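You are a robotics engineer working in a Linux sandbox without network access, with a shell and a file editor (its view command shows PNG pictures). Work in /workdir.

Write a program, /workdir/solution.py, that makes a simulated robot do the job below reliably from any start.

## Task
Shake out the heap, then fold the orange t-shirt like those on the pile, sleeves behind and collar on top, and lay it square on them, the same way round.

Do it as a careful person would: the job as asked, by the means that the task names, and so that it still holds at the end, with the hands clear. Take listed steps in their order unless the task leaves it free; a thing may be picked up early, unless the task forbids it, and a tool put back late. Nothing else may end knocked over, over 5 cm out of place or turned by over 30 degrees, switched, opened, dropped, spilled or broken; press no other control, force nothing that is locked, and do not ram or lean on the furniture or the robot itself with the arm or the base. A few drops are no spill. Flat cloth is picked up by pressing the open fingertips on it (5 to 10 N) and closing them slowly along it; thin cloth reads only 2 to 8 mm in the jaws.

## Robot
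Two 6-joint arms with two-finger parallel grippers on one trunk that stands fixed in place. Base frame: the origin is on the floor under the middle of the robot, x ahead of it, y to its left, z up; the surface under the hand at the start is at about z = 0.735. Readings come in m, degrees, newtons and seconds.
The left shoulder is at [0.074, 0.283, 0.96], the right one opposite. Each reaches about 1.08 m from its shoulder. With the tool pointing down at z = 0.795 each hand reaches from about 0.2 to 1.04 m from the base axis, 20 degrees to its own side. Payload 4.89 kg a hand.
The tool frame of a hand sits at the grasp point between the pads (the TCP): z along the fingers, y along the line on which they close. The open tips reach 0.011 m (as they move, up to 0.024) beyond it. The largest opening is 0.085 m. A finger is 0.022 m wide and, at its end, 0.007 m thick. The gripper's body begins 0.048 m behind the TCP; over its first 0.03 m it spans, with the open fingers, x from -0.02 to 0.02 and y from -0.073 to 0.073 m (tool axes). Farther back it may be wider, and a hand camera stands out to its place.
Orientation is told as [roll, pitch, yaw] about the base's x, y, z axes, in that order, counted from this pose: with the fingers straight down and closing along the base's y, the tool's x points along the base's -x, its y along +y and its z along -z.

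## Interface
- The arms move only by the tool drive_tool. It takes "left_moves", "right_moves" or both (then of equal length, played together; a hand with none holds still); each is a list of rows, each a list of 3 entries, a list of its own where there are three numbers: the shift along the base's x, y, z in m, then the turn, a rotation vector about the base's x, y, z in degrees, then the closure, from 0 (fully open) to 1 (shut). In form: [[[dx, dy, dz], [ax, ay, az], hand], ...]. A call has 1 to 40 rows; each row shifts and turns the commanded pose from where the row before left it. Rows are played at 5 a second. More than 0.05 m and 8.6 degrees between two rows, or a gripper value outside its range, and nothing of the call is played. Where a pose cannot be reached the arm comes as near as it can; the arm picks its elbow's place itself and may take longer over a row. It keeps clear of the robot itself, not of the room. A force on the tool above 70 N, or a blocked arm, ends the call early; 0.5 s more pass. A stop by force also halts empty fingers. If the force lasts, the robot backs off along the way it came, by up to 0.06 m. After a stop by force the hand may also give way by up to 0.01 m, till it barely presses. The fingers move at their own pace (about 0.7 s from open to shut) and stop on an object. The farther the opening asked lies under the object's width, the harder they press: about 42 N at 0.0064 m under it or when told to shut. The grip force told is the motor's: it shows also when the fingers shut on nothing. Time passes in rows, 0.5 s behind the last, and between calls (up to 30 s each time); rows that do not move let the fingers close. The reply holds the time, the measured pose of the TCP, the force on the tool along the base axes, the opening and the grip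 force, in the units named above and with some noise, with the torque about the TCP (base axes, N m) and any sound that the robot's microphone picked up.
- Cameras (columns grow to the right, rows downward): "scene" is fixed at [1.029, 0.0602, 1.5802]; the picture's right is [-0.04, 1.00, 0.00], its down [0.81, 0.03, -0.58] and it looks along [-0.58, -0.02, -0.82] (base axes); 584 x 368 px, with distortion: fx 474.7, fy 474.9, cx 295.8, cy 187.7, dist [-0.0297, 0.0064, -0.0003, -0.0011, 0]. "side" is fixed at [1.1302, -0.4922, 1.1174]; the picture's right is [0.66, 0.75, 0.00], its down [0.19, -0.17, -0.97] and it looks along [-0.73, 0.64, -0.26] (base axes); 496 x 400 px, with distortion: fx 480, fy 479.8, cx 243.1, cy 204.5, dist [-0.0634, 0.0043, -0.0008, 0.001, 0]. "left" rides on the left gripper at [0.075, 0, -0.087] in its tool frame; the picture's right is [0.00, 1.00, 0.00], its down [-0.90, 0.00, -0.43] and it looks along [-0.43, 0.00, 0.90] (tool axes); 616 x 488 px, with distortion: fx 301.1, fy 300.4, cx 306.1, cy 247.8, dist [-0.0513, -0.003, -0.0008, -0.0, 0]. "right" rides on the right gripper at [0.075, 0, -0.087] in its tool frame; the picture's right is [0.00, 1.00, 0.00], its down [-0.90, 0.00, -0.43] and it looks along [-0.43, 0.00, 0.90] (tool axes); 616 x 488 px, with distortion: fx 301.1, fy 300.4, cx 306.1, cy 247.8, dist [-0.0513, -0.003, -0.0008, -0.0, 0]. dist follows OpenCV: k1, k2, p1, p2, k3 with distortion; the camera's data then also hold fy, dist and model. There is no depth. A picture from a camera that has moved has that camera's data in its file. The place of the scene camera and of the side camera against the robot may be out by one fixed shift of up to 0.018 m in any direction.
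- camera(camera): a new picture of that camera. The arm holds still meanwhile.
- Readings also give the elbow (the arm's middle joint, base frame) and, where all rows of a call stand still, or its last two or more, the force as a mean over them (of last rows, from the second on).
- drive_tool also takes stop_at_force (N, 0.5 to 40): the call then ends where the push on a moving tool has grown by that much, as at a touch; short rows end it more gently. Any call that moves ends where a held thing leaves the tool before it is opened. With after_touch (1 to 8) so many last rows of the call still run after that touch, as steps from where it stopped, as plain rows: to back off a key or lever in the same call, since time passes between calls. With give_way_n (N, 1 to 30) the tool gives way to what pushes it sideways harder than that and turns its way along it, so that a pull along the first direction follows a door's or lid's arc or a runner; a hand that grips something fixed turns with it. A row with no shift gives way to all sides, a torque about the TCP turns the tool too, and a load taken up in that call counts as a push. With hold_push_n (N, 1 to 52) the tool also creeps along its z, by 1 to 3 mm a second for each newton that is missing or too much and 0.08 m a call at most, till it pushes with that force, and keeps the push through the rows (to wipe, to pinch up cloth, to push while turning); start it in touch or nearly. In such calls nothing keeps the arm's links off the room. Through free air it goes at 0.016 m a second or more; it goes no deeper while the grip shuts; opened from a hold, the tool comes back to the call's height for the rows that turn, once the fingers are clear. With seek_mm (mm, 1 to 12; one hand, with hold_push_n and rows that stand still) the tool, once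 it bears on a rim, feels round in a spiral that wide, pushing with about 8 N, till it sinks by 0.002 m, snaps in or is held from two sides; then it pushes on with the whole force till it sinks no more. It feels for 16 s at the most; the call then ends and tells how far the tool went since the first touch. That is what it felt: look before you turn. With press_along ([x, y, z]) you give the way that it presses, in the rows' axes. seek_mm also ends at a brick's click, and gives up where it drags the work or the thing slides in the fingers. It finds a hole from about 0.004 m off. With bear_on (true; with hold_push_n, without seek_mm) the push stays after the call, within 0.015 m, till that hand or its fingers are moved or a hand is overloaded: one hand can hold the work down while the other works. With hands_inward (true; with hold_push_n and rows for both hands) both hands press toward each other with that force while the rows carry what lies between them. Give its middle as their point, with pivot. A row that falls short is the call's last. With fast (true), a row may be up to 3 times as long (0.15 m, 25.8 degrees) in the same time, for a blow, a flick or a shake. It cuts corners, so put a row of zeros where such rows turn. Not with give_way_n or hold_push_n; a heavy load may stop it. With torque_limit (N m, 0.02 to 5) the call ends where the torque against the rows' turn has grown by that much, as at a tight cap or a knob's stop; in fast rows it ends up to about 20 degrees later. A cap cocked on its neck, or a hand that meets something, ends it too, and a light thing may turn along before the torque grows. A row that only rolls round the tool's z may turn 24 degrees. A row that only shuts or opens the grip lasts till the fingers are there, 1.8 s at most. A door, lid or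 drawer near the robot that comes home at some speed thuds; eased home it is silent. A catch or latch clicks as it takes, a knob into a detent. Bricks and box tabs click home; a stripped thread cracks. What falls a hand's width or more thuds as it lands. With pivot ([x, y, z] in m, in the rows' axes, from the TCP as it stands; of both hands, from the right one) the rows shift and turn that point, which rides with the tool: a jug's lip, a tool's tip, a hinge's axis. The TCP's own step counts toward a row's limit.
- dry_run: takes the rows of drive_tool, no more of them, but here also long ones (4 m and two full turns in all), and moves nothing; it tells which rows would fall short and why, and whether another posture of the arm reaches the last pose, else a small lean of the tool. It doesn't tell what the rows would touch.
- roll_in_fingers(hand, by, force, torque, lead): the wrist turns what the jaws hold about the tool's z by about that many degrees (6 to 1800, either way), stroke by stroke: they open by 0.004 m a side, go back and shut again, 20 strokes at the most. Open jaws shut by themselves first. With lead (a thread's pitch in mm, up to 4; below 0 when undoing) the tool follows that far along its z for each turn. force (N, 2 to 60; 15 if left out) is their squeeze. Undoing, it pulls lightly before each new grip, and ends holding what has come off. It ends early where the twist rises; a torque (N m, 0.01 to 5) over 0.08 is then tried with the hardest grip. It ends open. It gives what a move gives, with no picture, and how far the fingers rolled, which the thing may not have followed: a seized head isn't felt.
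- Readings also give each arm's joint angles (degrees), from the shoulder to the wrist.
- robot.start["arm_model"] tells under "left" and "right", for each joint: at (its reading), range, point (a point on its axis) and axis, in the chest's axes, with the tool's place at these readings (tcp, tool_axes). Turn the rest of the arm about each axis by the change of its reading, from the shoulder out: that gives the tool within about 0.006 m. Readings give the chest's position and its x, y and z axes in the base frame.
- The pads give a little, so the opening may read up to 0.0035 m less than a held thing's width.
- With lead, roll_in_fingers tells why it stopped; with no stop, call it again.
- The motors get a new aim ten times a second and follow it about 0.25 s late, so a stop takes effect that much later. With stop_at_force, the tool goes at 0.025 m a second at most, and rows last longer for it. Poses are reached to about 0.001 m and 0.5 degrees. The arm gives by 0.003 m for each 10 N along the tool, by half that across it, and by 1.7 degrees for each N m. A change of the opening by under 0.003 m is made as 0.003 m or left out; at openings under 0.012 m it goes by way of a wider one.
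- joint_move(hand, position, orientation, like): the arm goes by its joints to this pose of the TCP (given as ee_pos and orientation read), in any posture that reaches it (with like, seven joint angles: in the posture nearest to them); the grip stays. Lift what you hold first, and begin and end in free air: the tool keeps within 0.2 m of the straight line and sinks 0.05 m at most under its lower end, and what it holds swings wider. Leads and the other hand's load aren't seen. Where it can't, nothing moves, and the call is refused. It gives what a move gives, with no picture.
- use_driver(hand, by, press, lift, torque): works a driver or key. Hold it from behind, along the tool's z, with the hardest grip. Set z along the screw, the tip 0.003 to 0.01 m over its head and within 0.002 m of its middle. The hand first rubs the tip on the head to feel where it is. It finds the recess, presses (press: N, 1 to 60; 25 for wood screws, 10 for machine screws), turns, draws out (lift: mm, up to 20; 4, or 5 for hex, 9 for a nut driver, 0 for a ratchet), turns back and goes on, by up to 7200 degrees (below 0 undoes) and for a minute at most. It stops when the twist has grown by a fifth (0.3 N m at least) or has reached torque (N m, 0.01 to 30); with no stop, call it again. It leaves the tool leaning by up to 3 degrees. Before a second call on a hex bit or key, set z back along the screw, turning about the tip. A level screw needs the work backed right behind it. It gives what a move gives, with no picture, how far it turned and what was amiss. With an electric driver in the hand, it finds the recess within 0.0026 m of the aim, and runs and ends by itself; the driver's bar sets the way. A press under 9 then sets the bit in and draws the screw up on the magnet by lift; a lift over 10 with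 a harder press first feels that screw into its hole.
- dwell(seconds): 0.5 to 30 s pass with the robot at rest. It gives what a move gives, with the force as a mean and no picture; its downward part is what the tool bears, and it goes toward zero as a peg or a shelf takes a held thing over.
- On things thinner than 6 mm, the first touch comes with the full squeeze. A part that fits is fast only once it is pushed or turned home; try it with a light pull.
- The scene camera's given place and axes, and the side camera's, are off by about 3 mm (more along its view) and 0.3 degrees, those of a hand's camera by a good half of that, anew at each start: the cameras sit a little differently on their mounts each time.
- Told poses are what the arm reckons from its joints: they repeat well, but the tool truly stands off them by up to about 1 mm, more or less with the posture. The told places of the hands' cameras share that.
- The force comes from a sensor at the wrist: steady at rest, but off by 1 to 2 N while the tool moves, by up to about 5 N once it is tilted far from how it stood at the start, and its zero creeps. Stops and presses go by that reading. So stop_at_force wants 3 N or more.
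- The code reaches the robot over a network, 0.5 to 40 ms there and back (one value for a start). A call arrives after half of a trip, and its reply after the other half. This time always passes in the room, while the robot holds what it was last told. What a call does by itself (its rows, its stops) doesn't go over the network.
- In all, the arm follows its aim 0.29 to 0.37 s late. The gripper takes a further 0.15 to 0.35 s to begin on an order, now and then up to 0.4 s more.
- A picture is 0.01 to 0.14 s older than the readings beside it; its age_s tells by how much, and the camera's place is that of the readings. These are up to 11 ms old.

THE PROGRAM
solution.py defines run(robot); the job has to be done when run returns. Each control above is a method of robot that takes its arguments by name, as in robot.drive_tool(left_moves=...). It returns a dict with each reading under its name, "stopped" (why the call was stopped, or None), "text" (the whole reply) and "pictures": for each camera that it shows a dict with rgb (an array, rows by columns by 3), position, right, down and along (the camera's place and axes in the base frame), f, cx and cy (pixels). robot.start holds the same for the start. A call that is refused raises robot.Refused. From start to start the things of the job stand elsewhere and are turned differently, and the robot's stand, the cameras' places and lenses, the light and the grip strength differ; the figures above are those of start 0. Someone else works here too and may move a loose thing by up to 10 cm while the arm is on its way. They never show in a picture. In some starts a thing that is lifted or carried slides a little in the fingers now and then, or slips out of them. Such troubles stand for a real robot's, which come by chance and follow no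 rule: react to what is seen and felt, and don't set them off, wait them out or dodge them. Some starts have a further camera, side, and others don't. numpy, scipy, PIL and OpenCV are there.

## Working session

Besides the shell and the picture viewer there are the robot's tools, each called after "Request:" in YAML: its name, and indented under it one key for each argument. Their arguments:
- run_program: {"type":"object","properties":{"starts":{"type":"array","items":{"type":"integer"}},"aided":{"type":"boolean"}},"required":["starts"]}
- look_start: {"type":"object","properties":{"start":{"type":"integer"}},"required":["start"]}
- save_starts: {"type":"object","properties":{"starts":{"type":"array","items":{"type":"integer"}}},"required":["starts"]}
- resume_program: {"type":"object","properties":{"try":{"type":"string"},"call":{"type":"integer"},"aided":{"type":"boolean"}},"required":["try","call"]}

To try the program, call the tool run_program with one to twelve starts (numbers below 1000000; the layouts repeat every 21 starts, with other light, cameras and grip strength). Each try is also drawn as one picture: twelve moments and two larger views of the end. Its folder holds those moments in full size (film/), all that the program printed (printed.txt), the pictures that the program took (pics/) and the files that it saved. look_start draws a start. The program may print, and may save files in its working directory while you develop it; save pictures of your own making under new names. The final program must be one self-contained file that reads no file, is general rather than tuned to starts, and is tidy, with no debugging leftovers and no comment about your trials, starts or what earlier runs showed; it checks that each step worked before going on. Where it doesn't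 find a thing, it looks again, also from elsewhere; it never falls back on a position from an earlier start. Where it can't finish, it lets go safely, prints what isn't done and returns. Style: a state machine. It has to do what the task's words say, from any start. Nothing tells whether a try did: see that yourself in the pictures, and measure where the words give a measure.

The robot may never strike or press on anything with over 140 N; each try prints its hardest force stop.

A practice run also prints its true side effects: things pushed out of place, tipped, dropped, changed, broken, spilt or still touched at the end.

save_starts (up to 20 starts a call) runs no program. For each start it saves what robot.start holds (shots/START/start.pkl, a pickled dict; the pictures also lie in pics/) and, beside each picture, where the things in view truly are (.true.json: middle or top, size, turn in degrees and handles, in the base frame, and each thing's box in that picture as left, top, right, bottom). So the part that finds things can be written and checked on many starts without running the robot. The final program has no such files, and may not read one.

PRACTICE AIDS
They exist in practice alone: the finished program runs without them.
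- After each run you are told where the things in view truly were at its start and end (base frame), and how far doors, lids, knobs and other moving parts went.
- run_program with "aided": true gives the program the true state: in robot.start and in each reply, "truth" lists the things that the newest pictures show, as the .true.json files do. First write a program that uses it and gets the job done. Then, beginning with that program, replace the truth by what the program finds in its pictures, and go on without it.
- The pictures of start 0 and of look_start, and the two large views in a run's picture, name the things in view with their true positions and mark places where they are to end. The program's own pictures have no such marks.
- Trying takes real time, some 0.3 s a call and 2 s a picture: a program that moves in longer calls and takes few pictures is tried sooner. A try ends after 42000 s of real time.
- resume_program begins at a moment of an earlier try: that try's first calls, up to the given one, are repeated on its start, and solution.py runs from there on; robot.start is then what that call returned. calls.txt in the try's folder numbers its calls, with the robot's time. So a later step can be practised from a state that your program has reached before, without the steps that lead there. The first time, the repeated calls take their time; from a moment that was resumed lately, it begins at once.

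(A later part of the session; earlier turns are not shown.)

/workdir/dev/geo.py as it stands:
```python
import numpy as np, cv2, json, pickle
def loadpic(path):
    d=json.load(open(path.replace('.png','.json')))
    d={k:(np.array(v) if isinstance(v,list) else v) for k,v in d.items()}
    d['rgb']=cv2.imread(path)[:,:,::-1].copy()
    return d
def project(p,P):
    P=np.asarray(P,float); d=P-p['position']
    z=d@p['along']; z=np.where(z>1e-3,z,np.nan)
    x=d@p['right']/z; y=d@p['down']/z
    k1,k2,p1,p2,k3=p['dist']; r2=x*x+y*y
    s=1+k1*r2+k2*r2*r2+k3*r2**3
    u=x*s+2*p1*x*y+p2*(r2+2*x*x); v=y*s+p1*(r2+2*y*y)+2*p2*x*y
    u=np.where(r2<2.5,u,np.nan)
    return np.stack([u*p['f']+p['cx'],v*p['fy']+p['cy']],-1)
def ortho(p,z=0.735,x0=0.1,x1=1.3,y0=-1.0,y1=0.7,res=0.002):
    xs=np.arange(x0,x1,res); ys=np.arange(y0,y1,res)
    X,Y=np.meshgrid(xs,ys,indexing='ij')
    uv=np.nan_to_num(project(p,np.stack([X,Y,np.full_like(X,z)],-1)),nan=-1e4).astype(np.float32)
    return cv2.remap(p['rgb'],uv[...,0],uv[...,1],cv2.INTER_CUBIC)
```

```bash
cd /workdir && sed -n 300,570p src/d_job.py; cat dev/v1.py; cat dev/mock.py; ls runs | tail -30
```

```text
        left, right = (arms.view(hand, TABLE_Z) for hand in HANDS)
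        sightings = [shirt for shirt in (left.shirt(), right.shirt()) if shirt]
        if sightings:
            self.where = max(sightings, key=lambda shirt: shirt.area).centre
        pile = arms.view("right", PILE_TOP).pile()
        self.pile = fit_whole(pile, PILE) if pile and pile.whole else None
        if not self.pile or self.pile.error > 0.003:
            self.find_pile(pile.centre if pile else SEARCH_SPOTS[1])
        covered = np.any([shirt.mask for shirt in sightings] + [self.on_pile(GRID, 0.03)], axis=0)
        near_edge = right.table_edge(0, (-0.5, 0.1), (0.55, 0.12), covered)
        left_edge = left.table_edge(1, (0.42, 0.8), (0.1, 0.75), covered)
        arms.wall_y = right.table_edge(1, (0.4, 0.7), (self.pile.origin[1] - 0.12, -1.08), covered)
        self.hem_x = max(near_edge + 0.035, 0.34)
        self.lane_y = max(min(0.0, left_edge - 0.26), self.pile.patch.outline[:, 1].max() + 0.28)
        note("edges", near_edge, left_edge, arms.wall_y, "lane", self.hem_x, self.lane_y, "pile", self.pile.origin, heading(self.pile.u))
        return State.INSPECT

    def inspect(self):
        """Look at the shirt and tell from its outline what it needs next."""
        self.shirt = self.find(Plan.shirt, self.where, 0.6 if self.shakes else 0.42, TABLE_Z + 0.004)
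        self.where = self.shirt.centre
        state = State.CHECK if self.shirt_on_pile() else self.next_on_table()
        return State.RETURN_PILE if self.pile_home and state is not State.LOCATE_PILE else state

    def next_on_table(self):
        shirt, print_spot = self.shirt, self.shirt.print_spot()
        stages = ((STRIP, 0.06, State.LOCATE_PILE), (HALF_FOLDED, 0.095, State.FOLD_LEFT), (FLAT, 0.125, State.FOLD_RIGHT))
        for shape, least_area, state in stages:
            self.fit = fit = fit_whole(shirt, shape, print_spot)
            note(state.name, "area", shirt.area, "error", fit.error, fit.origin, heading(fit.u), "print", print_spot, np.percentile(shirt.shape(fit.origin, fit.u)[:, :2], [0.5, 99.5], axis=0).T.ravel())
            if print_spot is not None and fit.error < 0.007 and shirt.area > least_area and abs(heading(fit.u)) < 20:
                return state
        return State.SPREAD if self.shakes and fit_hem(shirt) else State.SHAKE_OUT

    def shake_out(self):
        """Take the heap by two corners, stretch it, shake it and draw it over the table."""
        arms, corners = self.arms, self.corners_to_shake_by()
        x = max(self.hem_x, 0.38)
        hang = np.array([x + 0.13, self.lane_y])
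        span = max(distance(*corners) - 0.024, 0.25)

        def turn(pinches):
            return wrapped(90 - heading(pinches[0].spot - pinches[1].spot))

        def plan(twists):
            near_yaw = (heading(corners[0] - corners[1]) - 90) / 2
            pinches = [self.corner_pinch(*each, near_yaw, twist) for each, twist in zip(zip(HANDS, corners), twists)]
            return pinches, self.hoist(pinches, hang, 0.52, turn(pinches), span)

        def held(x, height, span, **leg):
            return self.carried(arms.holding, np.array([x, self.lane_y]), height, turn(arms.holding), span, **leg)

        try:
            self.pick_and_move(plan, [(0, 0), (25, 0), (-25, 0), (0, 180), (180, 0)])
        except OutOfReach:
            return State.PULL_NEARER
        arms.go(held(hang[0], 0.52, 0.62, step=0.02), stop_at_force=4)
        span = arms.tip("left")[1] - arms.tip("right")[1] - 0.015
        note("span", span)
        arms.go(*(held(hang[0] + reach, 0.52, span, step=0.15) for reach in (0, 0.09, -0.05, 0.09, -0.05, 0)), fast=True)
        arms.go(held(x, 0.44, span), Leg(rows=2), held(x, 0.38, span), held(x + 0.33, 0.04, span - 0.01))
        arms.release()
        self.shakes += 1
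        self.where = np.array([x + 0.22, self.lane_y])
        return State.INSPECT

    def pull_nearer(self):
        """One hand cannot reach its corner: the other hand draws that corner toward it."""
        corners = dict(zip(HANDS, self.corners_to_shake_by()))
        far = max(HANDS, key=lambda hand: distance(corners[hand], SHOULDER[hand][:2]))
        hand, start = other(far), corners[far]
        way = np.array([self.hem_x + 0.22, self.lane_y + SIDE[far] * 0.2]) - start
        goal = start + unit(way) * min(np.linalg.norm(way), 0.3)

        def plan(twist):
            p = self.corner_pinch(hand, start, 0, twist)
            stops = ((p.spot, 0.06), ((p.spot + goal) / 2, 0.12), (goal, 0.025))
            return [p], [Leg({hand: self.arms.pose(hand, spot, height, p.turn)}) for spot, height in stops]

        self.travel({})
        self.pick_and_move(plan, (0, 25, -25, 180))
        self.arms.release()
        self.where = (goal + corners[hand]) / 2
        return State.INSPECT

    def spread(self):
        """Hang the shirt by its hem corners and draw it over the table, front up and collar away."""
        shirt, arms, hem = self.shirt, self.arms, fit_hem(self.shirt)
        back_up = shirt.print_spot() is None and (shirt.rim(hem.at(-0.4, 0), hem.u) - hem.origin) @ hem.u > -0.075
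        spots = [shirt.rim(hem.near(-SHIRT_LENGTH, side * SHIRT_WIDTH / 2) - side * 0.011 * hem.v + 0.03 * hem.u, -hem.u)
                 + 0.006 * hem.u for side in ((-1, 1) if back_up else (1, -1))]
        span = distance(*spots) - 0.002

        def plan(sideways):
            """Where the hands would have to cross, they swap corners and lay the shirt sideways first."""
            left, right = spots[::-1] if sideways else spots
            swing = wrapped(heading(left - right) - 90)
            if abs(swing) > 115:
                raise Trouble("the arms would cross")
            turn = -90 * sideways - swing
            end, u = (np.array([self.hem_x + 0.25, self.lane_y - 0.2]), Y) if sideways else (np.array([self.hem_x + 0.02, self.lane_y]), X)
            pinches = [arms.pinch(hand, spot, closing_yaw(hem.u, -turn / 2 - SIDE[hand] * 20), 0.03)
                       for hand, spot in zip(HANDS, (left, right))]
            path = ((0.45, 0.41), (0.3, 0.27), (0.04, 0.04), (0, 0.02))
            return pinches, self.hoist(pinches, end + 0.46 * u, 0.47, turn, span) + [Leg(rows=3)] + [
                self.carried(pinches, end + reach * u, height, turn, span) for reach, height in path]

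        try:
            self.pick_and_move(plan, (False, True))
        except OutOfReach:
            return State.SHAKE_OUT
        arms.release(opening=0.04)
        self.where = np.array([self.hem_x + SHIRT_LENGTH / 2, self.lane_y])
        return State.INSPECT

    def fold_right(self):
        return self.fold_under(-1, (0.07, 0.078), (0.17, 0.12), 0.035)

    def fold_left(self):
        return self.fold_under(1, (0.079, 0.084), (0.145, 0.115), 0.008)

    def locate_pile(self):
        self.find_pile(self.pile.origin)
        return State.STACK

    def fetch_pile(self):
        """Both hands cannot get over the pile: slide it next to the strip, for the time being."""
        pile = self.pile
        self.pile_home = self.pile_home or pile
        turn = np.clip(15 - heading(pile.u), -35, 35)
        chord = direction(heading(pile.v) + turn / 2)
        goal = pile.origin + chord * max(self.shirt.outline[:, 1].min() - 0.22 - pile.origin[1], 0.04) / chord[1]
        self.slide_pile(goal, direction(heading(pile.u) + turn))
        self.find_pile(goal)
        return State.INSPECT

    def stack(self):
        """Lift the strip by its middle so that it hangs in two, and lay it on the pile, collar up."""
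        fit, arms = self.fit, self.arms
        middle = np.mean([self.shirt.rim(fit.near(0, 0) - FOLD_LINE * fit.u, SIDE[hand] * fit.v) for hand in HANDS], axis=0)

        def lift(tilts):
            return [self.doubled(middle + 0.01 * fit.u, fit.u, 0.1, tilts), self.doubled(middle, fit.u, 0.29, tilts)]

        def plan(posture):
            outs = [SIDE[hand] * fit.v for hand in HANDS]
            pinches = [arms.pinch(hand, middle + GRIP_SPAN / 2 * out, heading(-out), 0.06, 0.0005, -tilt * out)
                       for hand, out, tilt in zip(HANDS, outs, posture[1])]
            return pinches, lift(posture[1]) + self.lay(posture, 0.012)

        try:
            posture = self.pick(plan, self.lay_postures())
        except OutOfReach:
            return State.FETCH_PILE
        tilts = posture[1]
        arms.go(*lift(tilts))
        for _ in range(4):
            arms.go(self.lay(posture)[0], Leg(rows=2))
            if not self.follow_pile():
                break
            posture = arms.choose(lambda each: self.lay(each, 0.012), sorted(self.lay_postures(), key=lambda each: distance(each[1], tilts)))
        legs = self.lay(posture)
        arms.go(*legs[:-2])
        arms.holding = []
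        self.where = self.pile.origin
        arms.go(*legs[-2:])
        return State.PAT

    def pat(self):
        """Press down the fold by which the shirt was held."""
        pile, arms = self.pile, self.arms

        def above(height):
            return {"right": arms.pose("right", pile.at(-0.098, 0), PILE_Z - TABLE_Z + height, turned(heading(pile.u)),
                                       leans_along(pile.u, 50))}

        self.travel(above(0.11))
        arms.go(Leg(above(-0.003), step=0.025), Leg(rows=2), Leg(above(0.11)))
        return State.INSPECT

    def return_pile(self):
        """Slide the pile back to where it stood, and follow it by the outline of what lies on top."""
        home = self.pile_home
        thing, z = (Plan.shirt, PACKET_TOP) if self.shirt_on_pile() else (Plan.pile, PILE_TOP)
        top = self.find(thing, self.pile.origin, 0.5, z).shape(self.pile.origin, self.pile.u)
        self.slide_pile(home.origin, home.u)
        self.pile = Fit(self.find(thing, home.origin, 0.5, z), top, home.origin, home.u)
        note("returned", self.pile.origin - home.origin, heading(self.pile.u) - heading(home.u), self.pile.error)
        if thing is Plan.shirt:
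            self.where = self.pile.origin
        if abs((self.pile.origin - home.origin) @ self.pile.v) < 0.02:
            self.pile_home = None
        return State.INSPECT

    def check(self):
        """Measure the folded shirt against the pile under it."""
        self.shirt = packet = self.find(Plan.shirt, self.pile.origin, 0.5, PACKET_TOP)
        shape, half = packet.shape(self.pile.origin, self.pile.u), np.array([FOLDED_LENGTH, FOLDED_WIDTH]) / 2
        low, high = np.percentile(shape[:, :2], [0.5, 99.5], axis=0)
        misfit = np.abs([low + half, high - half, high - low - 2 * half]).max()
        sides = [(shape[:, :2] @ out)[shape[:, 2:] @ out > 0.7] for out in (-X, Y, -Y)]
        sticks_out = max(np.percentile(side, 98) - np.median(side) for side in sides)
        note("at", self.pile.origin, heading(self.pile.u))
        note("packet", np.c_[low, high].ravel(), high - low, "fill", packet.area / np.prod(high - low), "misfit", misfit, "out", sticks_out, packet.print_spot(), packet.plan.pile())
        self.stacked = bool(misfit < 0.025 and sticks_out < 0.02 and packet.area > 0.78 * np.prod(high - low)
                            and packet.print_spot() is not None and not packet.plan.pile())
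        return State.FINISH if self.stacked else State.TAKE_BACK

    def take_back(self):
        """Lift the shirt off the pile with one hand, and lay it out to begin again."""
        shirt, arms = self.shirt, self.arms
        inner = GRID[morph(shirt.mask, cv2.MORPH_ERODE, 0.012)]
        inner = inner[self.on_pile(inner, -0.025)]
        if not len(inner):
            return State.SHAKE_OUT
        spot = inner[np.argmax(inner @ (self.pile.u + self.pile.v))]
        self.travel({})
        p = arms.pinch("right", spot, heading(self.pile.u), 0.04, PILE_Z - TABLE_Z + 0.002)
        arms.go(*approach([p]))
        arms.take([p])
        self.lay_out(p)
        return State.INSPECT

    def lay_out(self, p):
        """Hang the shirt from one hand and draw it along the lane, so that it comes to lie long."""
        arms, slant = self.arms, np.array([-0.18, 0.12 * SIDE[p.hand]])
        arms.holding = [p]
        self.where = np.array([self.hem_x + 0.26, self.lane_y])
        stops = ((arms.tip(p.hand)[:2], 0.35), (self.where, 0.55), (self.where - slant, 0.46), (self.where + slant, 0.03))
        arms.go(*(Leg({p.hand: arms.pose(p.hand, spot, height, turned(np.clip(p.yaw, -90, 90)))}) for spot, height in stops))
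        arms.release()

    def put_down(self):
        """Lay down whatever is held: back where it was taken if that is near, else out in the lane."""
        arms = self.arms
        pinches, arms.holding = arms.holding, []
        held = [p for p in pinches if arms.has_cloth(p.hand)]
        if held and max(distance(arms.aim[p.hand][0], p.place) for p in held) > 0.25:
            free = other(held[0].hand)
            arms.go(Leg(arms.shifted([free], 0), opening=0.04, rows=2))
            arms.go(Leg({free: arms.pose(free, arms.tip(free)[:2], max(arms.tip(free)[2] - TABLE_Z, 0.2), arms.aim[free][1])}),
                    self.parked(free))
            self.lay_out(held[0])
        elif pinches:
            arms.go(replace(over(pinches, 0.015), opening=None))
            arms.holding = pinches
            arms.release()

    def recover(self):
        self.put_down()
        return State.INSPECT if self.lane_y is not None else State.SURVEY

    def finish(self):
        """Let go, put the pile back if it was fetched, and take the hands away."""
        self.put_down()
        if self.pile_home:
            self.return_pile()
        self.travel({})
        return State.END


def run(robot):
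    Job(robot).run()
PILES_XY=[(0.527,-0.364),(0.414,-0.33),(0.358,-0.414),(0.452,-0.362),(0.433,-0.364),(0.441,-0.456),(0.371,-0.345),(0.591,-0.693),(0.534,-0.225),(0.527,-0.263),(0.616,-0.439),(0.409,-0.495),(0.439,-0.522),(0.418,-0.387),(0.411,-0.433),(0.509,-0.371),(0.383,-0.368),(0.346,-0.361),(0.488,-0.445),(0.451,-0.432)]
_survey=Job.survey
def _s(job):
    r=_survey(job); k=int(np.argmin(distance(PILES_XY,job.pile.origin))); variant(job,k); return r
Job.survey=_s
def variant(job,k):
    global FOLD_LINE, LAY_PATH
    if k in (16,2,0,12,10,13):
        FOLD_LINE=0.212; note('variant B')
    else: note('variant A')
import sys,json,glob,os,traceback
src=''.join(open(f'src/{n}.py').read() for n in ('a_head','b_see','c_move','d_job'))
V='-v' in sys.argv
def note(*a):
    if V: print('   ',*[round(float(x),4) if isinstance(x,(float,np.floating)) else x for x in a])
exec(compile(src,'solution.py','exec')); np.set_printoptions(precision=3,suppress=True)
exec(open('dev/piles.py').read())
EDGES={0:(.28,-.71),1:(.23,-.71),2:(.19,-.714),3:(.29,-.66),4:(.24,-.756),5:(.19,-.714),6:(.19,-.706),7:(.385,-.958),8:(.29,-.61),9:(.285,-.66)}
def poly(shape,o,u): return o+shape[:,:2]@np.vstack([u,left_of(u)])
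class Mock:
    class Refused(Exception): pass
    def __init__(s,k):
        _,x,y,a=PILES[k]; s.pile=[np.array([x,y]),direction(a)]; s.near,s.wall=EDGES.get(k,(max(.19,x-.24),y-.27))
        T=[]
        for f in glob.glob(f'shots/{k}/pics/*.true.json'):
            t=json.load(open(f)); T+= t if isinstance(t,list) else t['things']
        o=[x for x in T if 'orange' in x['name']][0]; a,b=[np.array(c[:2]) for c in o['own_corners'][2:]]
        s.heap(a,b)
        s.p={'left':[np.array([.69,.35,1.03]),Rotation.identity(),OPEN],'right':[np.array([.55,-.28,1.08]),Rotation.identity(),OPEN]}
        s.start=s.read(); s.t=0; s.z=TABLE_Z; s.calls=0
    def heap(s,a,b):
        m=(a+b)/2; v=left_of(unit(b-a)); s.shirt=np.array([a,m+.085*v+.3*(a-m),m+.085*v+.3*(b-m),b,m-.085*v+.3*(b-m),m-.085*v+.3*(a-m)]); s.sun=None
    def read(s,**k):
        d={'stopped':None,'text':'',**k}
        for h,(p,r,o) in s.p.items():
            fl=TABLE_Z+(0.042 if np.linalg.norm(p[:2]-s.pile[0])<.12 else 0)
            d.update({h+'_ee_pos':p.tolist(),h+'_orientation':r.as_euler('xyz',degrees=True).tolist(),h+'_opening':o or 0.003,h+'_force':[0,0,7. if p[2]<fl+.03 else 0.]})
        return d
    def dry_run(s,**k):
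        for m in k.values():
            assert len(m)<=40
            if sum(np.linalg.norm(r[0]) for r in m)>4 or sum(np.linalg.norm(r[1]) for r in m)>720: raise s.Refused('dry too long')
        return {'text':'ok'}
    def drive_tool(s,fast=False,stop_at_force=None,**k):
        n={len(m) for m in k.values()}; assert len(n)==1 and 1<=max(n)<=40; s.t+=max(n)*.2+.5; s.calls+=1
        for i in range(max(n)):
            for h,m in k.items():
                d,a,c=m[i]; f=3 if fast else 1; assert np.linalg.norm(d)<=.05*f and np.linalg.norm(a)<=8.6*f and 0<=c<=1; json.dumps(m)
                p=s.p[h[:-6]]; p[0]=p[0]+d; p[1]=Rotation.from_rotvec(a,degrees=True)*p[1]; p[2]=(1-c)*OPEN
                assert p[0][2]>TABLE_Z+.015
            if stop_at_force and s.p['left'][0][1]-s.p['right'][0][1]>.49: return s.read(stopped='force')
        return s.read()
    def camera(s,camera):
        p,r,_=s.p[camera]; R=r.as_matrix()@np.diag([-1,1,-1]); c=dict(position=p+R@[.075,0,-.087],right=R@[0,1,0],down=R@unit([-.9,0,-.43]),along=R@unit([-.43,0,.9]),f=301.,cx=306.,cy=247.)
        im=np.full((488,616,3),150,np.uint8)
        def fill(P,z,col):
            P=np.vstack([np.linspace(a,b,12) for a,b in zip(P,np.roll(P,-1,0))]) if len(P)<20 else P
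            d=np.c_[P,np.full(len(P),z)]-c['position']; w=np.maximum(d@c['along'],.01)
            cv2.fillPoly(im,[np.round(16*np.c_[d@c['right']/w*301+306,d@c['down']/w*301+247]).astype(np.int32)],col,cv2.LINE_AA,4)
        fill(np.array([[s.near,s.wall],[s.near+.8,s.wall],[s.near+.8,s.wall+1.2],[s.near,s.wall+1.2]]),TABLE_Z,(135,100,75))
        fill(poly(PILE,*s.pile),PILE_TOP,(70,100,160))
        if s.shirt is not None: fill(s.shirt,s.z+.004,(205,120,62))
        if s.sun is not None: fill(s.sun+.031*direction(np.arange(0,360,15)).T,s.z+.004,(230,220,170))
        return s.read(pictures={camera:{**c,'rgb':im}})
def test(k):
    m=Mock(k); job=Job(m); seq=[]
    def wrap(name,after):
        f=getattr(job,name)
        def g(*a):
            seq.append(name); r=f(*a); after(r,*a); return r
        setattr(job,name,g)
    def lie(shape,dy=0):
        o=np.array([job.hem_x+.44,job.lane_y+dy]); m.shirt=poly(shape,o,X); m.sun=o-.165*X
    def shaken(r):
        if r is State.INSPECT: x=max(job.hem_x,.38)+.05; m.shirt=np.array([(x,-.16),(x+.2,-.16),(x+.26,-.23),(x+.26,.23),(x+.2,.16),(x,.16)])+[0,job.lane_y]
    def pulled(r): t=job.arms.tip('right')[:2]; a=job.corners_to_shake_by()[1]; m.heap(a,t)
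    def stacked(r):
        if r is State.FETCH_PILE: return
        m.z=PILE_Z+.014; m.shirt=poly(PILE*1.03,*m.pile); m.sun=m.pile[0]-.05*m.pile[1]
    def slid(r,goal,u):
        m.pile=[goal,u]
        if m.z>PILE_Z: stacked(None)
    wrap('shake_out',shaken); wrap('pull_nearer',pulled); wrap('spread',lambda r:lie(FLAT)); wrap('fold_right',lambda r:lie(HALF_FOLDED,-.04)); wrap('fold_left',lambda r:lie(STRIP,-.02)); wrap('stack',stacked); wrap('slide_pile',slid)
    job.run(); print(k,round(m.t),m.calls,' '.join(seq))
for k in [int(a) for a in sys.argv[1:] if a!='-v'] or range(20):
    try: test(k)
    except Exception: print(k,traceback.format_exc()[-700:])
022_start1
022_start10
022_start11
022_start17
022_start7
022_start8
023_start1015
023_start13
023_start14
023_start15
023_start16
023_start18
023_start19
023_start2044
023_start3
023_start4
023_start5004
023_start9
024_start2116
024_start2249
024_start2394
024_start2553
024_start2698
024_start2848
024_start2988
024_start3134
024_start3277
024_start3440
024_start3581
024_start3735
```

```bash
cd /workdir && cat dev/fin.py dev/seq.py dev/sum.py dev/tab.py dev/lg.sh; ls dev; grep -n "==\|!!\|packet\|^at" runs/024_start2698/log.txt | cut -c1-200 | head -80
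```

```text
# fin.py run...: for each run the last plan view of the packet (pile outline in yellow), and the last scene/side crops
exec(open('dev/t6.py').read().split("if __name__")[0])
import re,json,os
from geo import project
ims=[]; S=int(os.environ.get('S',330))
for r in sys.argv[1:]:
    fs=sorted(glob.glob(f'runs/{r}/pics/*.png')); J=[json.load(open(f[:-3]+'json')) for f in fs]
    hand=[f for f in fs if f.endswith(('right.png','left.png'))][-1]
    pl=Plan(loadpic(hand),PACKET_TOP); s=pl.shirt()
    lines=[]; o=s.centre
    if os.path.exists(f'runs/{r}/log.txt'):
        log=open(f'runs/{r}/log.txt').read()
        m=re.findall(r'^at \[\s*(\S+)\s+(\S+?)\s*\] (\S+)',log,re.M) or re.findall(r'^pile \[\s*(\S+)\s+(\S+?)\s*\] (\S+)',log,re.M)
        p=np.array([float(m[-1][0]),float(m[-1][1])]); u=direction(float(m[-1][2]))
        if np.linalg.norm(p-o)<0.05: lines=[p+PILE[:,:2]@np.vstack([u,left_of(u)])]
    im=show(pl,c=o,R=0.16,S=S,lines=lines); cv2.putText(im,r,(4,16),0,0.55,(255,255,255),1); ims.append(im)
    for cam in ('scene','side'):
        c=[f for f in fs if cam in f]
        if not c: ims.append(im*0); continue
        p=loadpic(c[-1]); q=project(p,[*o,0.78]).astype(int); h=int(0.17*p['f']/np.linalg.norm(p['position']-[*o,0.78]))
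        big=cv2.copyMakeBorder(p['rgb'],600,600,600,600,0); q=np.clip(q,-300,900)
        ims.append(cv2.resize(big[q[1]+600-h:q[1]+600+h,q[0]+600-h:q[0]+600+h],(S,S),interpolation=cv2.INTER_CUBIC))
sheet(ims,6 if len(ims)>9 else 3)
# seq.py run [first]: all inspection plan views of a run
exec(open('dev/t6.py').read().split("if __name__")[0])
import re,json,os
ims=[]; S=int(os.environ.get('S',330)); r=sys.argv[1]; first=int(sys.argv[2]) if len(sys.argv)>2 else 6
for f in sorted(glob.glob(f'runs/{r}/pics/*.png')):
    n=int(f.split('/')[-1][:3])
    if not f.endswith(('left.png','right.png')) or n<first: continue
    j=json.load(open(f[:-3]+'json'))
    if j['position'][2]<1.2 or j['along'][2]>-0.9: continue
    pl=Plan(loadpic(f),TABLE_Z+0.004); s=pl.shirt()
    if not s: continue
    h=fit_hem(s); pts=[(c,(0,255,255)) for c in s.corners()]
    im=show(pl,pts,c=s.centre,R=0.33,S=S,lines=[h.origin+h.shape[:,:2]@np.vstack([h.u,h.v])] if h else [])
    cv2.putText(im,f'{n} A{s.area:.3f} c{s.centre.round(2)}',(4,16),0,0.5,(255,255,255),1); ims.append(im)
sheet(ims,5)
import re,glob,sys,numpy as np
for f in sorted(glob.glob(f'/workdir/runs/{sys.argv[1]}*/log.txt')):
    log=open(f).read(); name=f.split('/')[3]
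    m=re.findall(r'^at \[\s*(\S+)\s+(\S+?)\s*\] (\S+)',log,re.M); var=re.findall(r'variant (\S+)',log); tr=re.findall(r'^!! (.*)',log,re.M)
    if not m: print(name,var,'FAIL',len(tr)); continue
    o=np.array(m[-1][:2],float); a=np.radians(float(m[-1][2])); A=np.array([[np.cos(a),np.sin(a)],[-np.sin(a),np.cos(a)]])
    T=[l for l in log.split('\n') if 'truth' in l]; s=''
    if T:
        t=eval(T[-1].split('truth')[1]); mm=lambda p:tuple(int(x) for x in (1000*A@(np.array(p[:2])-o)).round())
        s=f"top {t['top_z']} neck {mm(t['neck'])} hem {mm(t['own_corners'][0])}{mm(t['own_corners'][1])}"
    pk=re.findall(r'^packet (.*?) \[[^\[]*\] None',log,re.M); op=re.findall(r'^option \((?:np.float64\()?([-\d.]+)\)?, (\(.*?\))',log,re.M)
    print(name,*var,s,pk[-1] if pk else '',(round(float(op[-1][0])),op[-1][1]) if op else '',len(tr) or '','LEANT' if 'leant' in log else '')
import re,glob,sys,numpy as np
for f in sorted(glob.glob(f'runs/{sys.argv[1]}*/log.txt')):
    log=open(f).read()
    if 'follow' not in log: continue
    pre=log[:log.index('follow')]; L=[l for l in pre.split('\n') if l.startswith(' #')]
    o=[re.findall(r' o([\d.]+)',l) for l in L[-3:]]
    rot=re.findall(r'\]\[\s*(-?\d+)\s+(-?\d+)\s+(-?\d+)\]',L[-1])
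    pk=re.findall(r'^packet \[(.*?)\].*fill (\S+) misfit \S+ out (\S+)',log,re.M)
    last=lambda name:re.findall(r'^'+name+r' area (\S+) error (\S+) .*\[(.*?)\]$',pre[:pre.rindex('== '+name)],re.M)[-1]
    strip,half,flat=last('LOCATE_PILE'),last('FOLD_LEFT'),last('FOLD_RIGHT')
    opt=re.findall(r"option \((\d+), '(\w+)'",pre)
    print(f.split('/')[1].replace('start','').ljust(8),*['/'.join(x) for x in o],rot[0][0].rjust(3),'| flat',*[x.ljust(6) for x in flat[2].split()[2:]],'half',*[x.ljust(6) for x in half[2].split()[2:]],'strip',strip[0].ljust(6),'|',*(pk[0][0].split()[2:]+list(pk[0][1:]) if pk else ''),*[a+b[0] for a,b in opt])
#!/bin/bash
# lg.sh run_dir: condensed log
grep -v "truth\|^ #\|   dry" /workdir/runs/$1/log.txt | sed 's/np.float64//g; s/array//g' | awk '/^(LOCATE_PILE|FOLD_LEFT|FOLD_RIGHT) area/{l=$0; next} {if(l){print "     " l; l=""} print}' | cut -c1-${2:-170} | awk '/^==/{printf "%s ", $2; next} {print}'
base.py
crop.py
e1.py
e2.py
e3.py
e4.py
e5.py
e6.py
e7.py
e8.py
e9.py
fin.py
geo.py
hang.py
hook.py
last.sh
lg.sh
mk.sh
mock.py
mont.py
o.png
o1.png
o2.png
ov.py
piles.py
pk.py
s1.py
seq.py
sheet.py
sheet_left.png
sheet_right.png
sheet_scene.png
sheet_side.png
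src_v1
src_v2
st.py
sum.py
t1.py
t10.py
t11.py
t2.py
t20.py
t21.py
t22.pkl
t22.py
t23.py
t24.py
t25.py
t26.py
t27.py
t3.py
t30.py
t31.py
t4.py
t5.py
t6.py
t7.py
t8.py
t9.py
tab.py
v1.py
x0.py
x1.py
xs.py
1:== SURVEY
11:== INSPECT
17:== SHAKE_OUT
30:== INSPECT
36:== SPREAD
45:== INSPECT
51:== FOLD_RIGHT
62:== INSPECT
67:== FOLD_LEFT
76:== INSPECT
81:== LOCATE_PILE
85:== STACK
100:== PAT
103:== INSPECT
106:== CHECK
109:at [ 0.616 -0.439] 7.3302
110:packet [-0.109  0.107 -0.091  0.103] [0.216 0.194] fill 0.7828 misfit 0.0132 out 0.0154 None None
111:== TAKE_BACK
118:== INSPECT
124:== SHAKE_OUT
137:== INSPECT
143:== SPREAD
148:!! the shirt has been moved
149:== RECOVER
150:== INSPECT
156:== SPREAD
161:!! the shirt has been moved
162:== RECOVER
163:== INSPECT
169:== SPREAD
174:!! the shirt has been moved
175:== RECOVER
176:== INSPECT
182:== SHAKE_OUT
196:== INSPECT
202:== SPREAD
205:== SHAKE_OUT
219:== INSPECT
225:== SPREAD
234:== INSPECT
240:== SPREAD
243:== SHAKE_OUT
256:== INSPECT
262:== SPREAD
265:== SHAKE_OUT
278:== INSPECT
284:== SPREAD
287:== SHAKE_OUT
300:== INSPECT
306:== SPREAD
309:== SHAKE_OUT
323:== INSPECT
329:== SPREAD
```

```bash
cd /workdir && python3 dev/tab.py 02; python3 dev/sum.py 02; nproc; free -g
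```

```text
022_1    7.0/8.2 7.0/7.0 7.0/7.0   0 | flat -0.244 0.23   half -0.089 0.233  strip 0.0709 | -0.095 0.097 0.8469 0.0092 35r 35l
022_10   6.6/6.6 6.2/6.2 6.2/6.2  35 | flat -0.181 0.196  half -0.094 0.206  strip 0.0711 | -0.1 0.101 0.8473 0.0108 35r 35l
022_11   7.1/7.1 7.1/7.1 7.1/7.1   0 | flat -0.185 0.196  half -0.089 0.215  strip 0.0697 | -0.098 0.097 0.8438 0.0085 35r 35l
022_17   6.5/7.3 6.0/6.8 6.0/6.8   0 | flat -0.238 0.199  half -0.087 0.22   strip 0.0689 | -0.103 0.09 0.8419 0.0077 35r 35l
022_7    6.5/4.4 6.5/3.9 6.0/3.9  33 | flat -0.236 0.194  half -0.086 0.214  strip 0.0715 | -0.098 0.105 0.8533 0.0141 35r 35l
022_8    6.4/6.4 6.4/6.4 6.4/6.4   0 | flat -0.24  0.208  half -0.089 0.225  strip 0.0699 | -0.1 0.093 0.8653 0.011 35l 35l
023_1015 6.5/7.2 6.5/6.8 6.5/6.8  20 | flat -0.187 0.193  half -0.087 0.208  strip 0.0699 | -0.102 0.092 0.8411 0.0074 35l 35l
023_13   6.1/7.5 6.1/7.5 6.1/7.5   0 | flat -0.227 0.19   half -0.087 0.214  strip 0.0693 | -0.096 0.097 0.8534 0.009 35r 35l
023_14   7.2/6.8 6.8/6.8 6.8/6.8  28 | flat -0.233 0.199  half -0.089 0.217  strip 0.068  | -0.091 0.092 0.8791 0.0057 35r 35l
023_15   6.7/6.7 6.3/6.7 6.3/6.7  18 | flat -0.198 0.189  half -0.085 0.219  strip 0.0674 | -0.094 0.098 0.8441 0.009 35r 35l
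023_16   6.8/7.2 6.8/7.2 6.8/6.8   0 | flat -0.235 0.193  half -0.087 0.206  strip 0.0694 | 35r 35l
023_18   6.0/4.0 6.0/4.0 6.0/4.0  30 | flat -0.237 0.204  half -0.088 0.223  strip 0.0703 | -0.097 0.104 0.8179 0.0106 35r 35l
023_19   6.4/6.4 6.4/6.4 6.0/6.4  14 | flat -0.235 0.195  half -0.095 0.224  strip 0.0709 | -0.092 0.093 0.8835 0.0058 35r 35l
023_2044 4.4/6.0 4.4/4.8 4.4/4.8  28 | flat -0.202 0.235  half -0.09  0.242  strip 0.0685 | -0.101 0.103 0.8366 0.0094 35r 35l
023_3    6.8/9.6 6.4/9.6 6.4/9.6   0 | flat -0.236 0.226  half -0.088 0.237  strip 0.0697 | -0.092 0.094 0.8317 0.0163 35r 35l
023_4    4.7/8.1 4.7/7.3 4.4/7.3   0 | flat -0.196 0.216  half -0.088 0.219  strip 0.0684 | -0.1 0.084 0.8779 0.0053 35r 35l
023_5004 6.8/7.2 6.8/7.2 6.5/7.2   0 | flat -0.239 0.207  half -0.087 0.222  strip 0.0702 | -0.095 0.09 0.8465 0.0105 35r 35l
023_9    7.1/7.6 7.1/7.1 7.1/7.1   0 | flat -0.217 0.201  half -0.09  0.215  strip 0.0696 | -0.1 0.089 0.8638 0.0085 35r 35l
024_2116 4.0/7.6 4.0/6.8 4.0/6.8   0 | flat -0.192 0.222  half -0.089 0.229  strip 0.0678 | -0.096 0.094 0.8226 0.0108 35r 35l
024_2249 4.4/3.6 4.4/3.6 4.4/3.6   0 | flat -0.239 0.217  half -0.088 0.232  strip 0.0695 | -0.109 0.089 0.8415 0.0155 35r 35l
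024_2394 6.7/6.7 6.5/6.5 6.5/6.5  14 | flat -0.233 0.192  half -0.093 0.206  strip 0.0685 | -0.089 0.096 0.8725 0.0077 35r 35l
024_2553 6.3/6.9 6.3/6.3 6.3/6.3   0 | flat -0.233 0.189  half -0.089 0.208  strip 0.069  | -0.094 0.102 0.848 0.0087 35r 35l
024_2698 6.4/4.4 6.0/4.4 4.8/4.4  41 | flat -0.195 0.197  half -0.089 0.218  strip 0.0685 | -0.091 0.103 0.7828 0.0154 35l 35l
024_2848 6.9/6.4 6.9/6.4 6.4/6.0   0 | flat -0.236 0.199  half -0.086 0.216  strip 0.0699 | -0.092 0.102 0.8386 0.0145 35r 35l
024_2988 7.3/5.3 6.9/5.0 6.9/5.0   0 | flat -0.24  0.198  half -0.086 0.221  strip 0.0676 | -0.111 0.098 0.8186 0.0191 35r 35l
024_3134 8.1/6.8 7.1/6.8 7.1/6.5  40 | flat -0.24  0.205  half -0.086 0.226  strip 0.0677 | -0.022 0.188 0.578 0.0488 35r 35l
024_3277 6.5/6.8 5.9/6.5 5.9/6.5   0 | flat -0.235 0.199  half -0.097 0.224  strip 0.0686 | -0.092 0.091 0.886 0.0069 35r 35l
024_3440 7.2/3.6 7.2/3.6 7.2/3.6   0 | flat -0.182 0.212  half -0.088 0.234  strip 0.0684 | -0.102 0.098 0.8569 0.0109 35r 35l
024_3581 7.2/6.9 7.2/6.9 7.2/6.9   0 | flat -0.239 0.211  half -0.086 0.219  strip 0.0703 | -0.099 0.111 0.8314 0.0196 35r 35l
024_3735 6.7/6.7 6.7/6.7 6.4/6.7  32 | flat -0.239 0.204  half -0.087 0.219  strip 0.0695 | -0.095 0.092 0.8725 0.0108 35r 35l
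020_start12 [] FAIL 0
021_start12 [] FAIL 1
022_start1 [] FAIL 0
022_start10 [] FAIL 0
022_start11 [] FAIL 0
022_start17 [] FAIL 0
022_start7 [] FAIL 0
022_start8 [] FAIL 0
023_start1015 top 0.822 neck (99, -25) hem (56, 31)(47, -57) [-0.127  0.11  -0.102  0.092] [0.238 0.194] fill 0.8411 misfit 0.013 out 0.0074 (0, '(12, 12)')  
023_start13 top 0.819 neck (104, -21) hem (66, 51)(55, -51) [-0.125  0.112 -0.096  0.097] [0.237 0.193] fill 0.8534 misfit 0.0104 out 0.009 (-8, '(12, 12)')  
023_start14 top 0.817 neck (101, 5) hem (60, 39)(48, -47) [-0.12   0.116 -0.091  0.092] [0.236 0.183] fill 0.8791 misfit 0.0073 out 0.0057 (0, '(12, 12)')  
023_start15 top 0.822 neck (104, 5) hem (64, 40)(50, -42) [-0.119  0.116 -0.094  0.098] [0.236 0.191] fill 0.8441 misfit 0.0066 out 0.009 (0, '(12, 12)')  
023_start16 [] FAIL 2
023_start18 top 0.824 neck (95, 11) hem (71, 52)(56, -70) [-0.119  0.11  -0.097  0.104] [0.228 0.201] fill 0.8179 misfit 0.0121 out 0.0106 (0, '(12, 12)')  
023_start19 top 0.82 neck (109, 4) hem (55, 37)(29, -37) [-0.13   0.116 -0.092  0.093] [0.245 0.185] fill 0.8835 misfit 0.0164 out 0.0058 (0, '(12, 12)')  
023_start2044 top 0.825 neck (106, 1) hem (78, 44)(47, -75) [-0.119  0.114 -0.101  0.103] [0.233 0.204] fill 0.8366 misfit 0.0152 out 0.0094 (0, '(12, 12)')  
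023_start3 top 0.819 neck (96, -18) hem (61, 40)(64, -51) [-0.119  0.109 -0.092  0.094] [0.228 0.186] fill 0.8317 misfit 0.0056 out 0.0163 (0, '(12, 12)')  
023_start4 top 0.823 neck (98, -19) hem (47, 26)(66, -40) [-0.122  0.107 -0.1    0.084] [0.229 0.184] fill 0.8779 misfit 0.0104 out 0.0053 (0, '(12, 12)')  
023_start5004 top 0.824 neck (92, -3) hem (70, 34)(54, -55) [-0.122  0.103 -0.095  0.09 ] [0.224 0.185] fill 0.8465 misfit 0.0118 out 0.0105 (0, '(12, 12)') 1 LEANT
023_start9 top 0.819 neck (100, -5) hem (66, 41)(51, -39) [-0.117  0.112 -0.1    0.089] [0.229 0.19 ] fill 0.8638 misfit 0.0059 out 0.0085 (0, '(12, 12)')  
024_start2116 B top 0.826 neck (90, -13) hem (76, 42)(92, -35) [-0.115  0.106 -0.096  0.094] [0.221 0.19 ] fill 0.8226 misfit 0.0087 out 0.0108 (-27, '(12, 12)')  
024_start2249 B top 0.827 neck (104, -10) hem (81, 4)(80, -83) [-0.109  0.109 -0.109  0.089] [0.218 0.198] fill 0.8415 misfit 0.0142 out 0.0155 (-32, '(12, 12)')  
024_start2394 B top 0.818 neck (102, 6) hem (90, 54)(82, -28) [-0.11   0.117 -0.089  0.096] [0.227 0.185] fill 0.8725 misfit 0.0055 out 0.0077 (0, '(12, 12)')  
024_start2553 B top 0.819 neck (101, -2) hem (99, 39)(84, -63) [-0.106  0.117 -0.094  0.102] [0.223 0.196] fill 0.848 misfit 0.0081 out 0.0087 (-16, '(28, 8)')  
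024_start2698 B top 0.77 neck (262, 404) hem (-132, 301)(-79, 616)  (0, '(28, 8)') 3 
024_start2848 B top 0.821 neck (99, 4) hem (84, 51)(64, -35) [-0.115  0.111 -0.092  0.102] [0.226 0.194] fill 0.8386 misfit 0.0075 out 0.0145 (-11, '(12, 12)')  
024_start2988 A top 0.828 neck (107, 6) hem (84, 40)(88, -94) [-0.111  0.112 -0.111  0.098] [0.223 0.209] fill 0.8186 misfit 0.0202 out 0.0191 (-32, '(12, 12)')  
024_start3134 A top 0.795 neck (-154, 322) hem (-207, 441)(-315, 380)  (0, '(12, 12)') 13 
024_start3277 A top 0.815 neck (107, 6) hem (96, 33)(81, -47) [-0.111  0.117 -0.092  0.091] [0.228 0.183] fill 0.886 misfit 0.0063 out 0.0069 (-12, '(12, 12)')  
024_start3440 A top 0.819 neck (104, 12) hem (81, 40)(63, -59) [-0.112  0.115 -0.102  0.098] [0.227 0.2  ] fill 0.8569 misfit 0.0107 out 0.0109 (-32, '(12, 12)')  
024_start3581 A top 0.814 neck (103, 1) hem (79, 50)(81, -47) [-0.113  0.114 -0.099  0.111] [0.227 0.21 ] fill 0.8314 misfit 0.0205 out 0.0196 (-15, '(20, 12)')  
024_start3735 A top 0.819 neck (108, -3) hem (89, 45)(82, -31) [-0.112  0.118 -0.095  0.092] [0.23  0.187] fill 0.8725 misfit 0.0038 out 0.0108 (0, '(12, 12)')  
2
               total        used        free      shared  buff/cache   available
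Mem:               3           0           3           0           0           3
Swap:              0           0           0
```

```bash
cd /workdir && S=300 python3 dev/fin.py 024_start2116 024_start2249 024_start2394 024_start2553 024_start2848 024_start2988 024_start3277 024_start3440 024_start3581 024_start3735 && cat dev/t6.py | head -40; sed -n 100,112p runs/024_start2698/log.txt | cut -c1-250; ls runs/024_start2698/pics | grep png | head -70 | tr '\n' ' '
```

```text
import sys,glob,time; sys.path.insert(0,'dev')
from geo import loadpic
exec(open('src/a_head.py').read()+open('src/b_see.py').read())
def show(plan,pts=(),patch=None,c=None,R=0.2,S=300,lines=()):
    im=plan.rgb.copy(); im[~plan.seen]*=0.5; im=im.astype(np.uint8)
    c=patch.centre if c is None else c
    k=S/(2*R); M=np.array([[CELL*k,0,(ORIGIN[1]-c[1]+R)*k],[0,CELL*k,(ORIGIN[0]-c[0]+R)*k]])
    im=cv2.warpAffine(im,M,(S,S),flags=cv2.INTER_CUBIC); px=lambda p:(int(round((p[1]-c[1]+R)*k)),int(round((p[0]-c[0]+R)*k)))
    if patch is not None:
        for p in patch.outline[::2]: cv2.circle(im,px(p),0,(0,255,0),-1)
    for l in lines: cv2.polylines(im,[np.array([px(p) for p in l])],True,(255,255,0),1)
    for p,col in pts: cv2.circle(im,px(p),2,col,-1)
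    return im
def sheet(ims,n):
    while len(ims)%n: ims.append(ims[0]*0)
    cv2.imwrite('dev/o.png',np.vstack([np.hstack(ims[i:i+n]) for i in range(0,len(ims),n)])[:,:,::-1])
if __name__=='__main__':
  ims=[]
  for s in range(21,31):
    fs=sorted(glob.glob(f'runs/009_start{s}/pics/*.png')); t=time.time()
    L=Plan(loadpic(fs[-4]),TABLE_Z); R=Plan(loadpic(fs[-3]),TABLE_Z)
    print(s,R.edge(0,(-0.5,-0.05),(0.55,0.12)),L.edge(0,(-0.2,0.15),(0.55,0.12)),L.edge(1,(0.42,0.8),(0.1,0.75)),[None if p is None else (p.centre.round(3),round(p.area,4),p.whole) for p in (L.shirt(),R.shirt())])
    pl=Plan(loadpic(fs[-1])); p=pl.shirt()
    tr=[l for l in open(f'runs/009_start{s}/printed.txt') if l.startswith('cam')][-1]; tr=eval(tr[tr.index('{'):])
    a=np.array(tr['own_corners'][2][:2]); b=np.array(tr['own_corners'][3][:2]); u=unit(b-a); v=left_of(u)
    ims.append(show(pl,[(q,(0,255,255)) for q in p.corners()]+[(a,(255,0,0)),(b,(255,0,0)),(a-0.01*u-0.012*v,(0,0,255)),(b+0.014*u,(0,0,255))],p,R=0.17,S=340))
  print(time.time()-t)
  sheet(ims,5)
== PAT
 #101 t=126.6 r8 l[0.519 0.378 1.077][0 0 0] Fz0.0 o85.2 g0 r[ 0.52  -0.454  0.911][0 0 7] Fz-0.7 o85.2 g0 
 #102 t=129.3 r38 r[ 0.521 -0.454  0.911][0 0 7] Fz-0.7 o85.2 g0 
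== INSPECT
 #104 t=131.9 r4 l[0.519 0.379 1.077][0 0 0] Fz0.2 o85.2 g0 r[ 0.71  -0.441  1.235][ 0 12  0] Fz-1.7 o85.2 g0 
   truth {'top_z': 0.818, 'own_corners': [[0.7, -0.369, 0.781], [0.719, -0.469, 0.791], [0.636, -0.416, 0.783], [0.651, -0.383, 0.798]], 'lies_open': 0.26, 'neck': [0.713, -0.44, 0.789]}
== CHECK
 #107 t=133.7 r2 l[0.519 0.379 1.077][0 0 0] Fz0.1 o85.2 g0 r[ 0.704 -0.441  1.135][ 0 12  0] Fz-1.5 o85.2 g0 
   truth {'top_z': 0.818, 'own_corners': [[0.7, -0.369, 0.781], [0.719, -0.469, 0.791], [0.636, -0.416, 0.783], [0.651, -0.383, 0.798]], 'lies_open': 0.26, 'neck': [0.713, -0.44, 0.789]}
at [ 0.616 -0.439] 7.3302
packet [-0.109  0.107 -0.091  0.103] [0.216 0.194] fill 0.7828 misfit 0.0132 out 0.0154 None None
== TAKE_BACK
 #110 t=135.8 r3 l[0.519 0.378 1.077][0 0 0] Fz0.0 o85.2 g0 r[ 0.521 -0.381  1.079][0 0 0] Fz-0.3 o85.2 g0 
000_left.png 000_right.png 000_scene.png 000_side.png 003_left.png 004_right.png 005_right.png 009_right.png 012_right.png 016_left.png 017_right.png 022_side.png 023_scene.png 026_side.png 027_scene.png 029_side.png 030_scene.png 033_side.png 034_scene.png 039_left.png 042_left.png 043_right.png 049_side.png 050_scene.png 055_left.png 060_left.png 061_right.png 067_side.png 068_scene.png 073_left.png 076_left.png 077_right.png 083_side.png 084_scene.png 090_left.png 093_right.png 097_left.png 098_right.png 103_side.png 104_scene.png 106_side.png 107_scene.png 109_side.png 110_scene.png 111_left.png 112_right.png 114_side.png 115_scene.png 123_right.png 127_right.png 134_side.png 135_scene.png 138_side.png 139_scene.png 143_left.png 147_left.png 148_right.png 152_side.png 153_scene.png 155_side.png 156_scene.png 158_side.png 159_scene.png 161_side.png 162_scene.png 166_left.png 170_left.png 171_right.png 174_left.png 177_left.png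 
```

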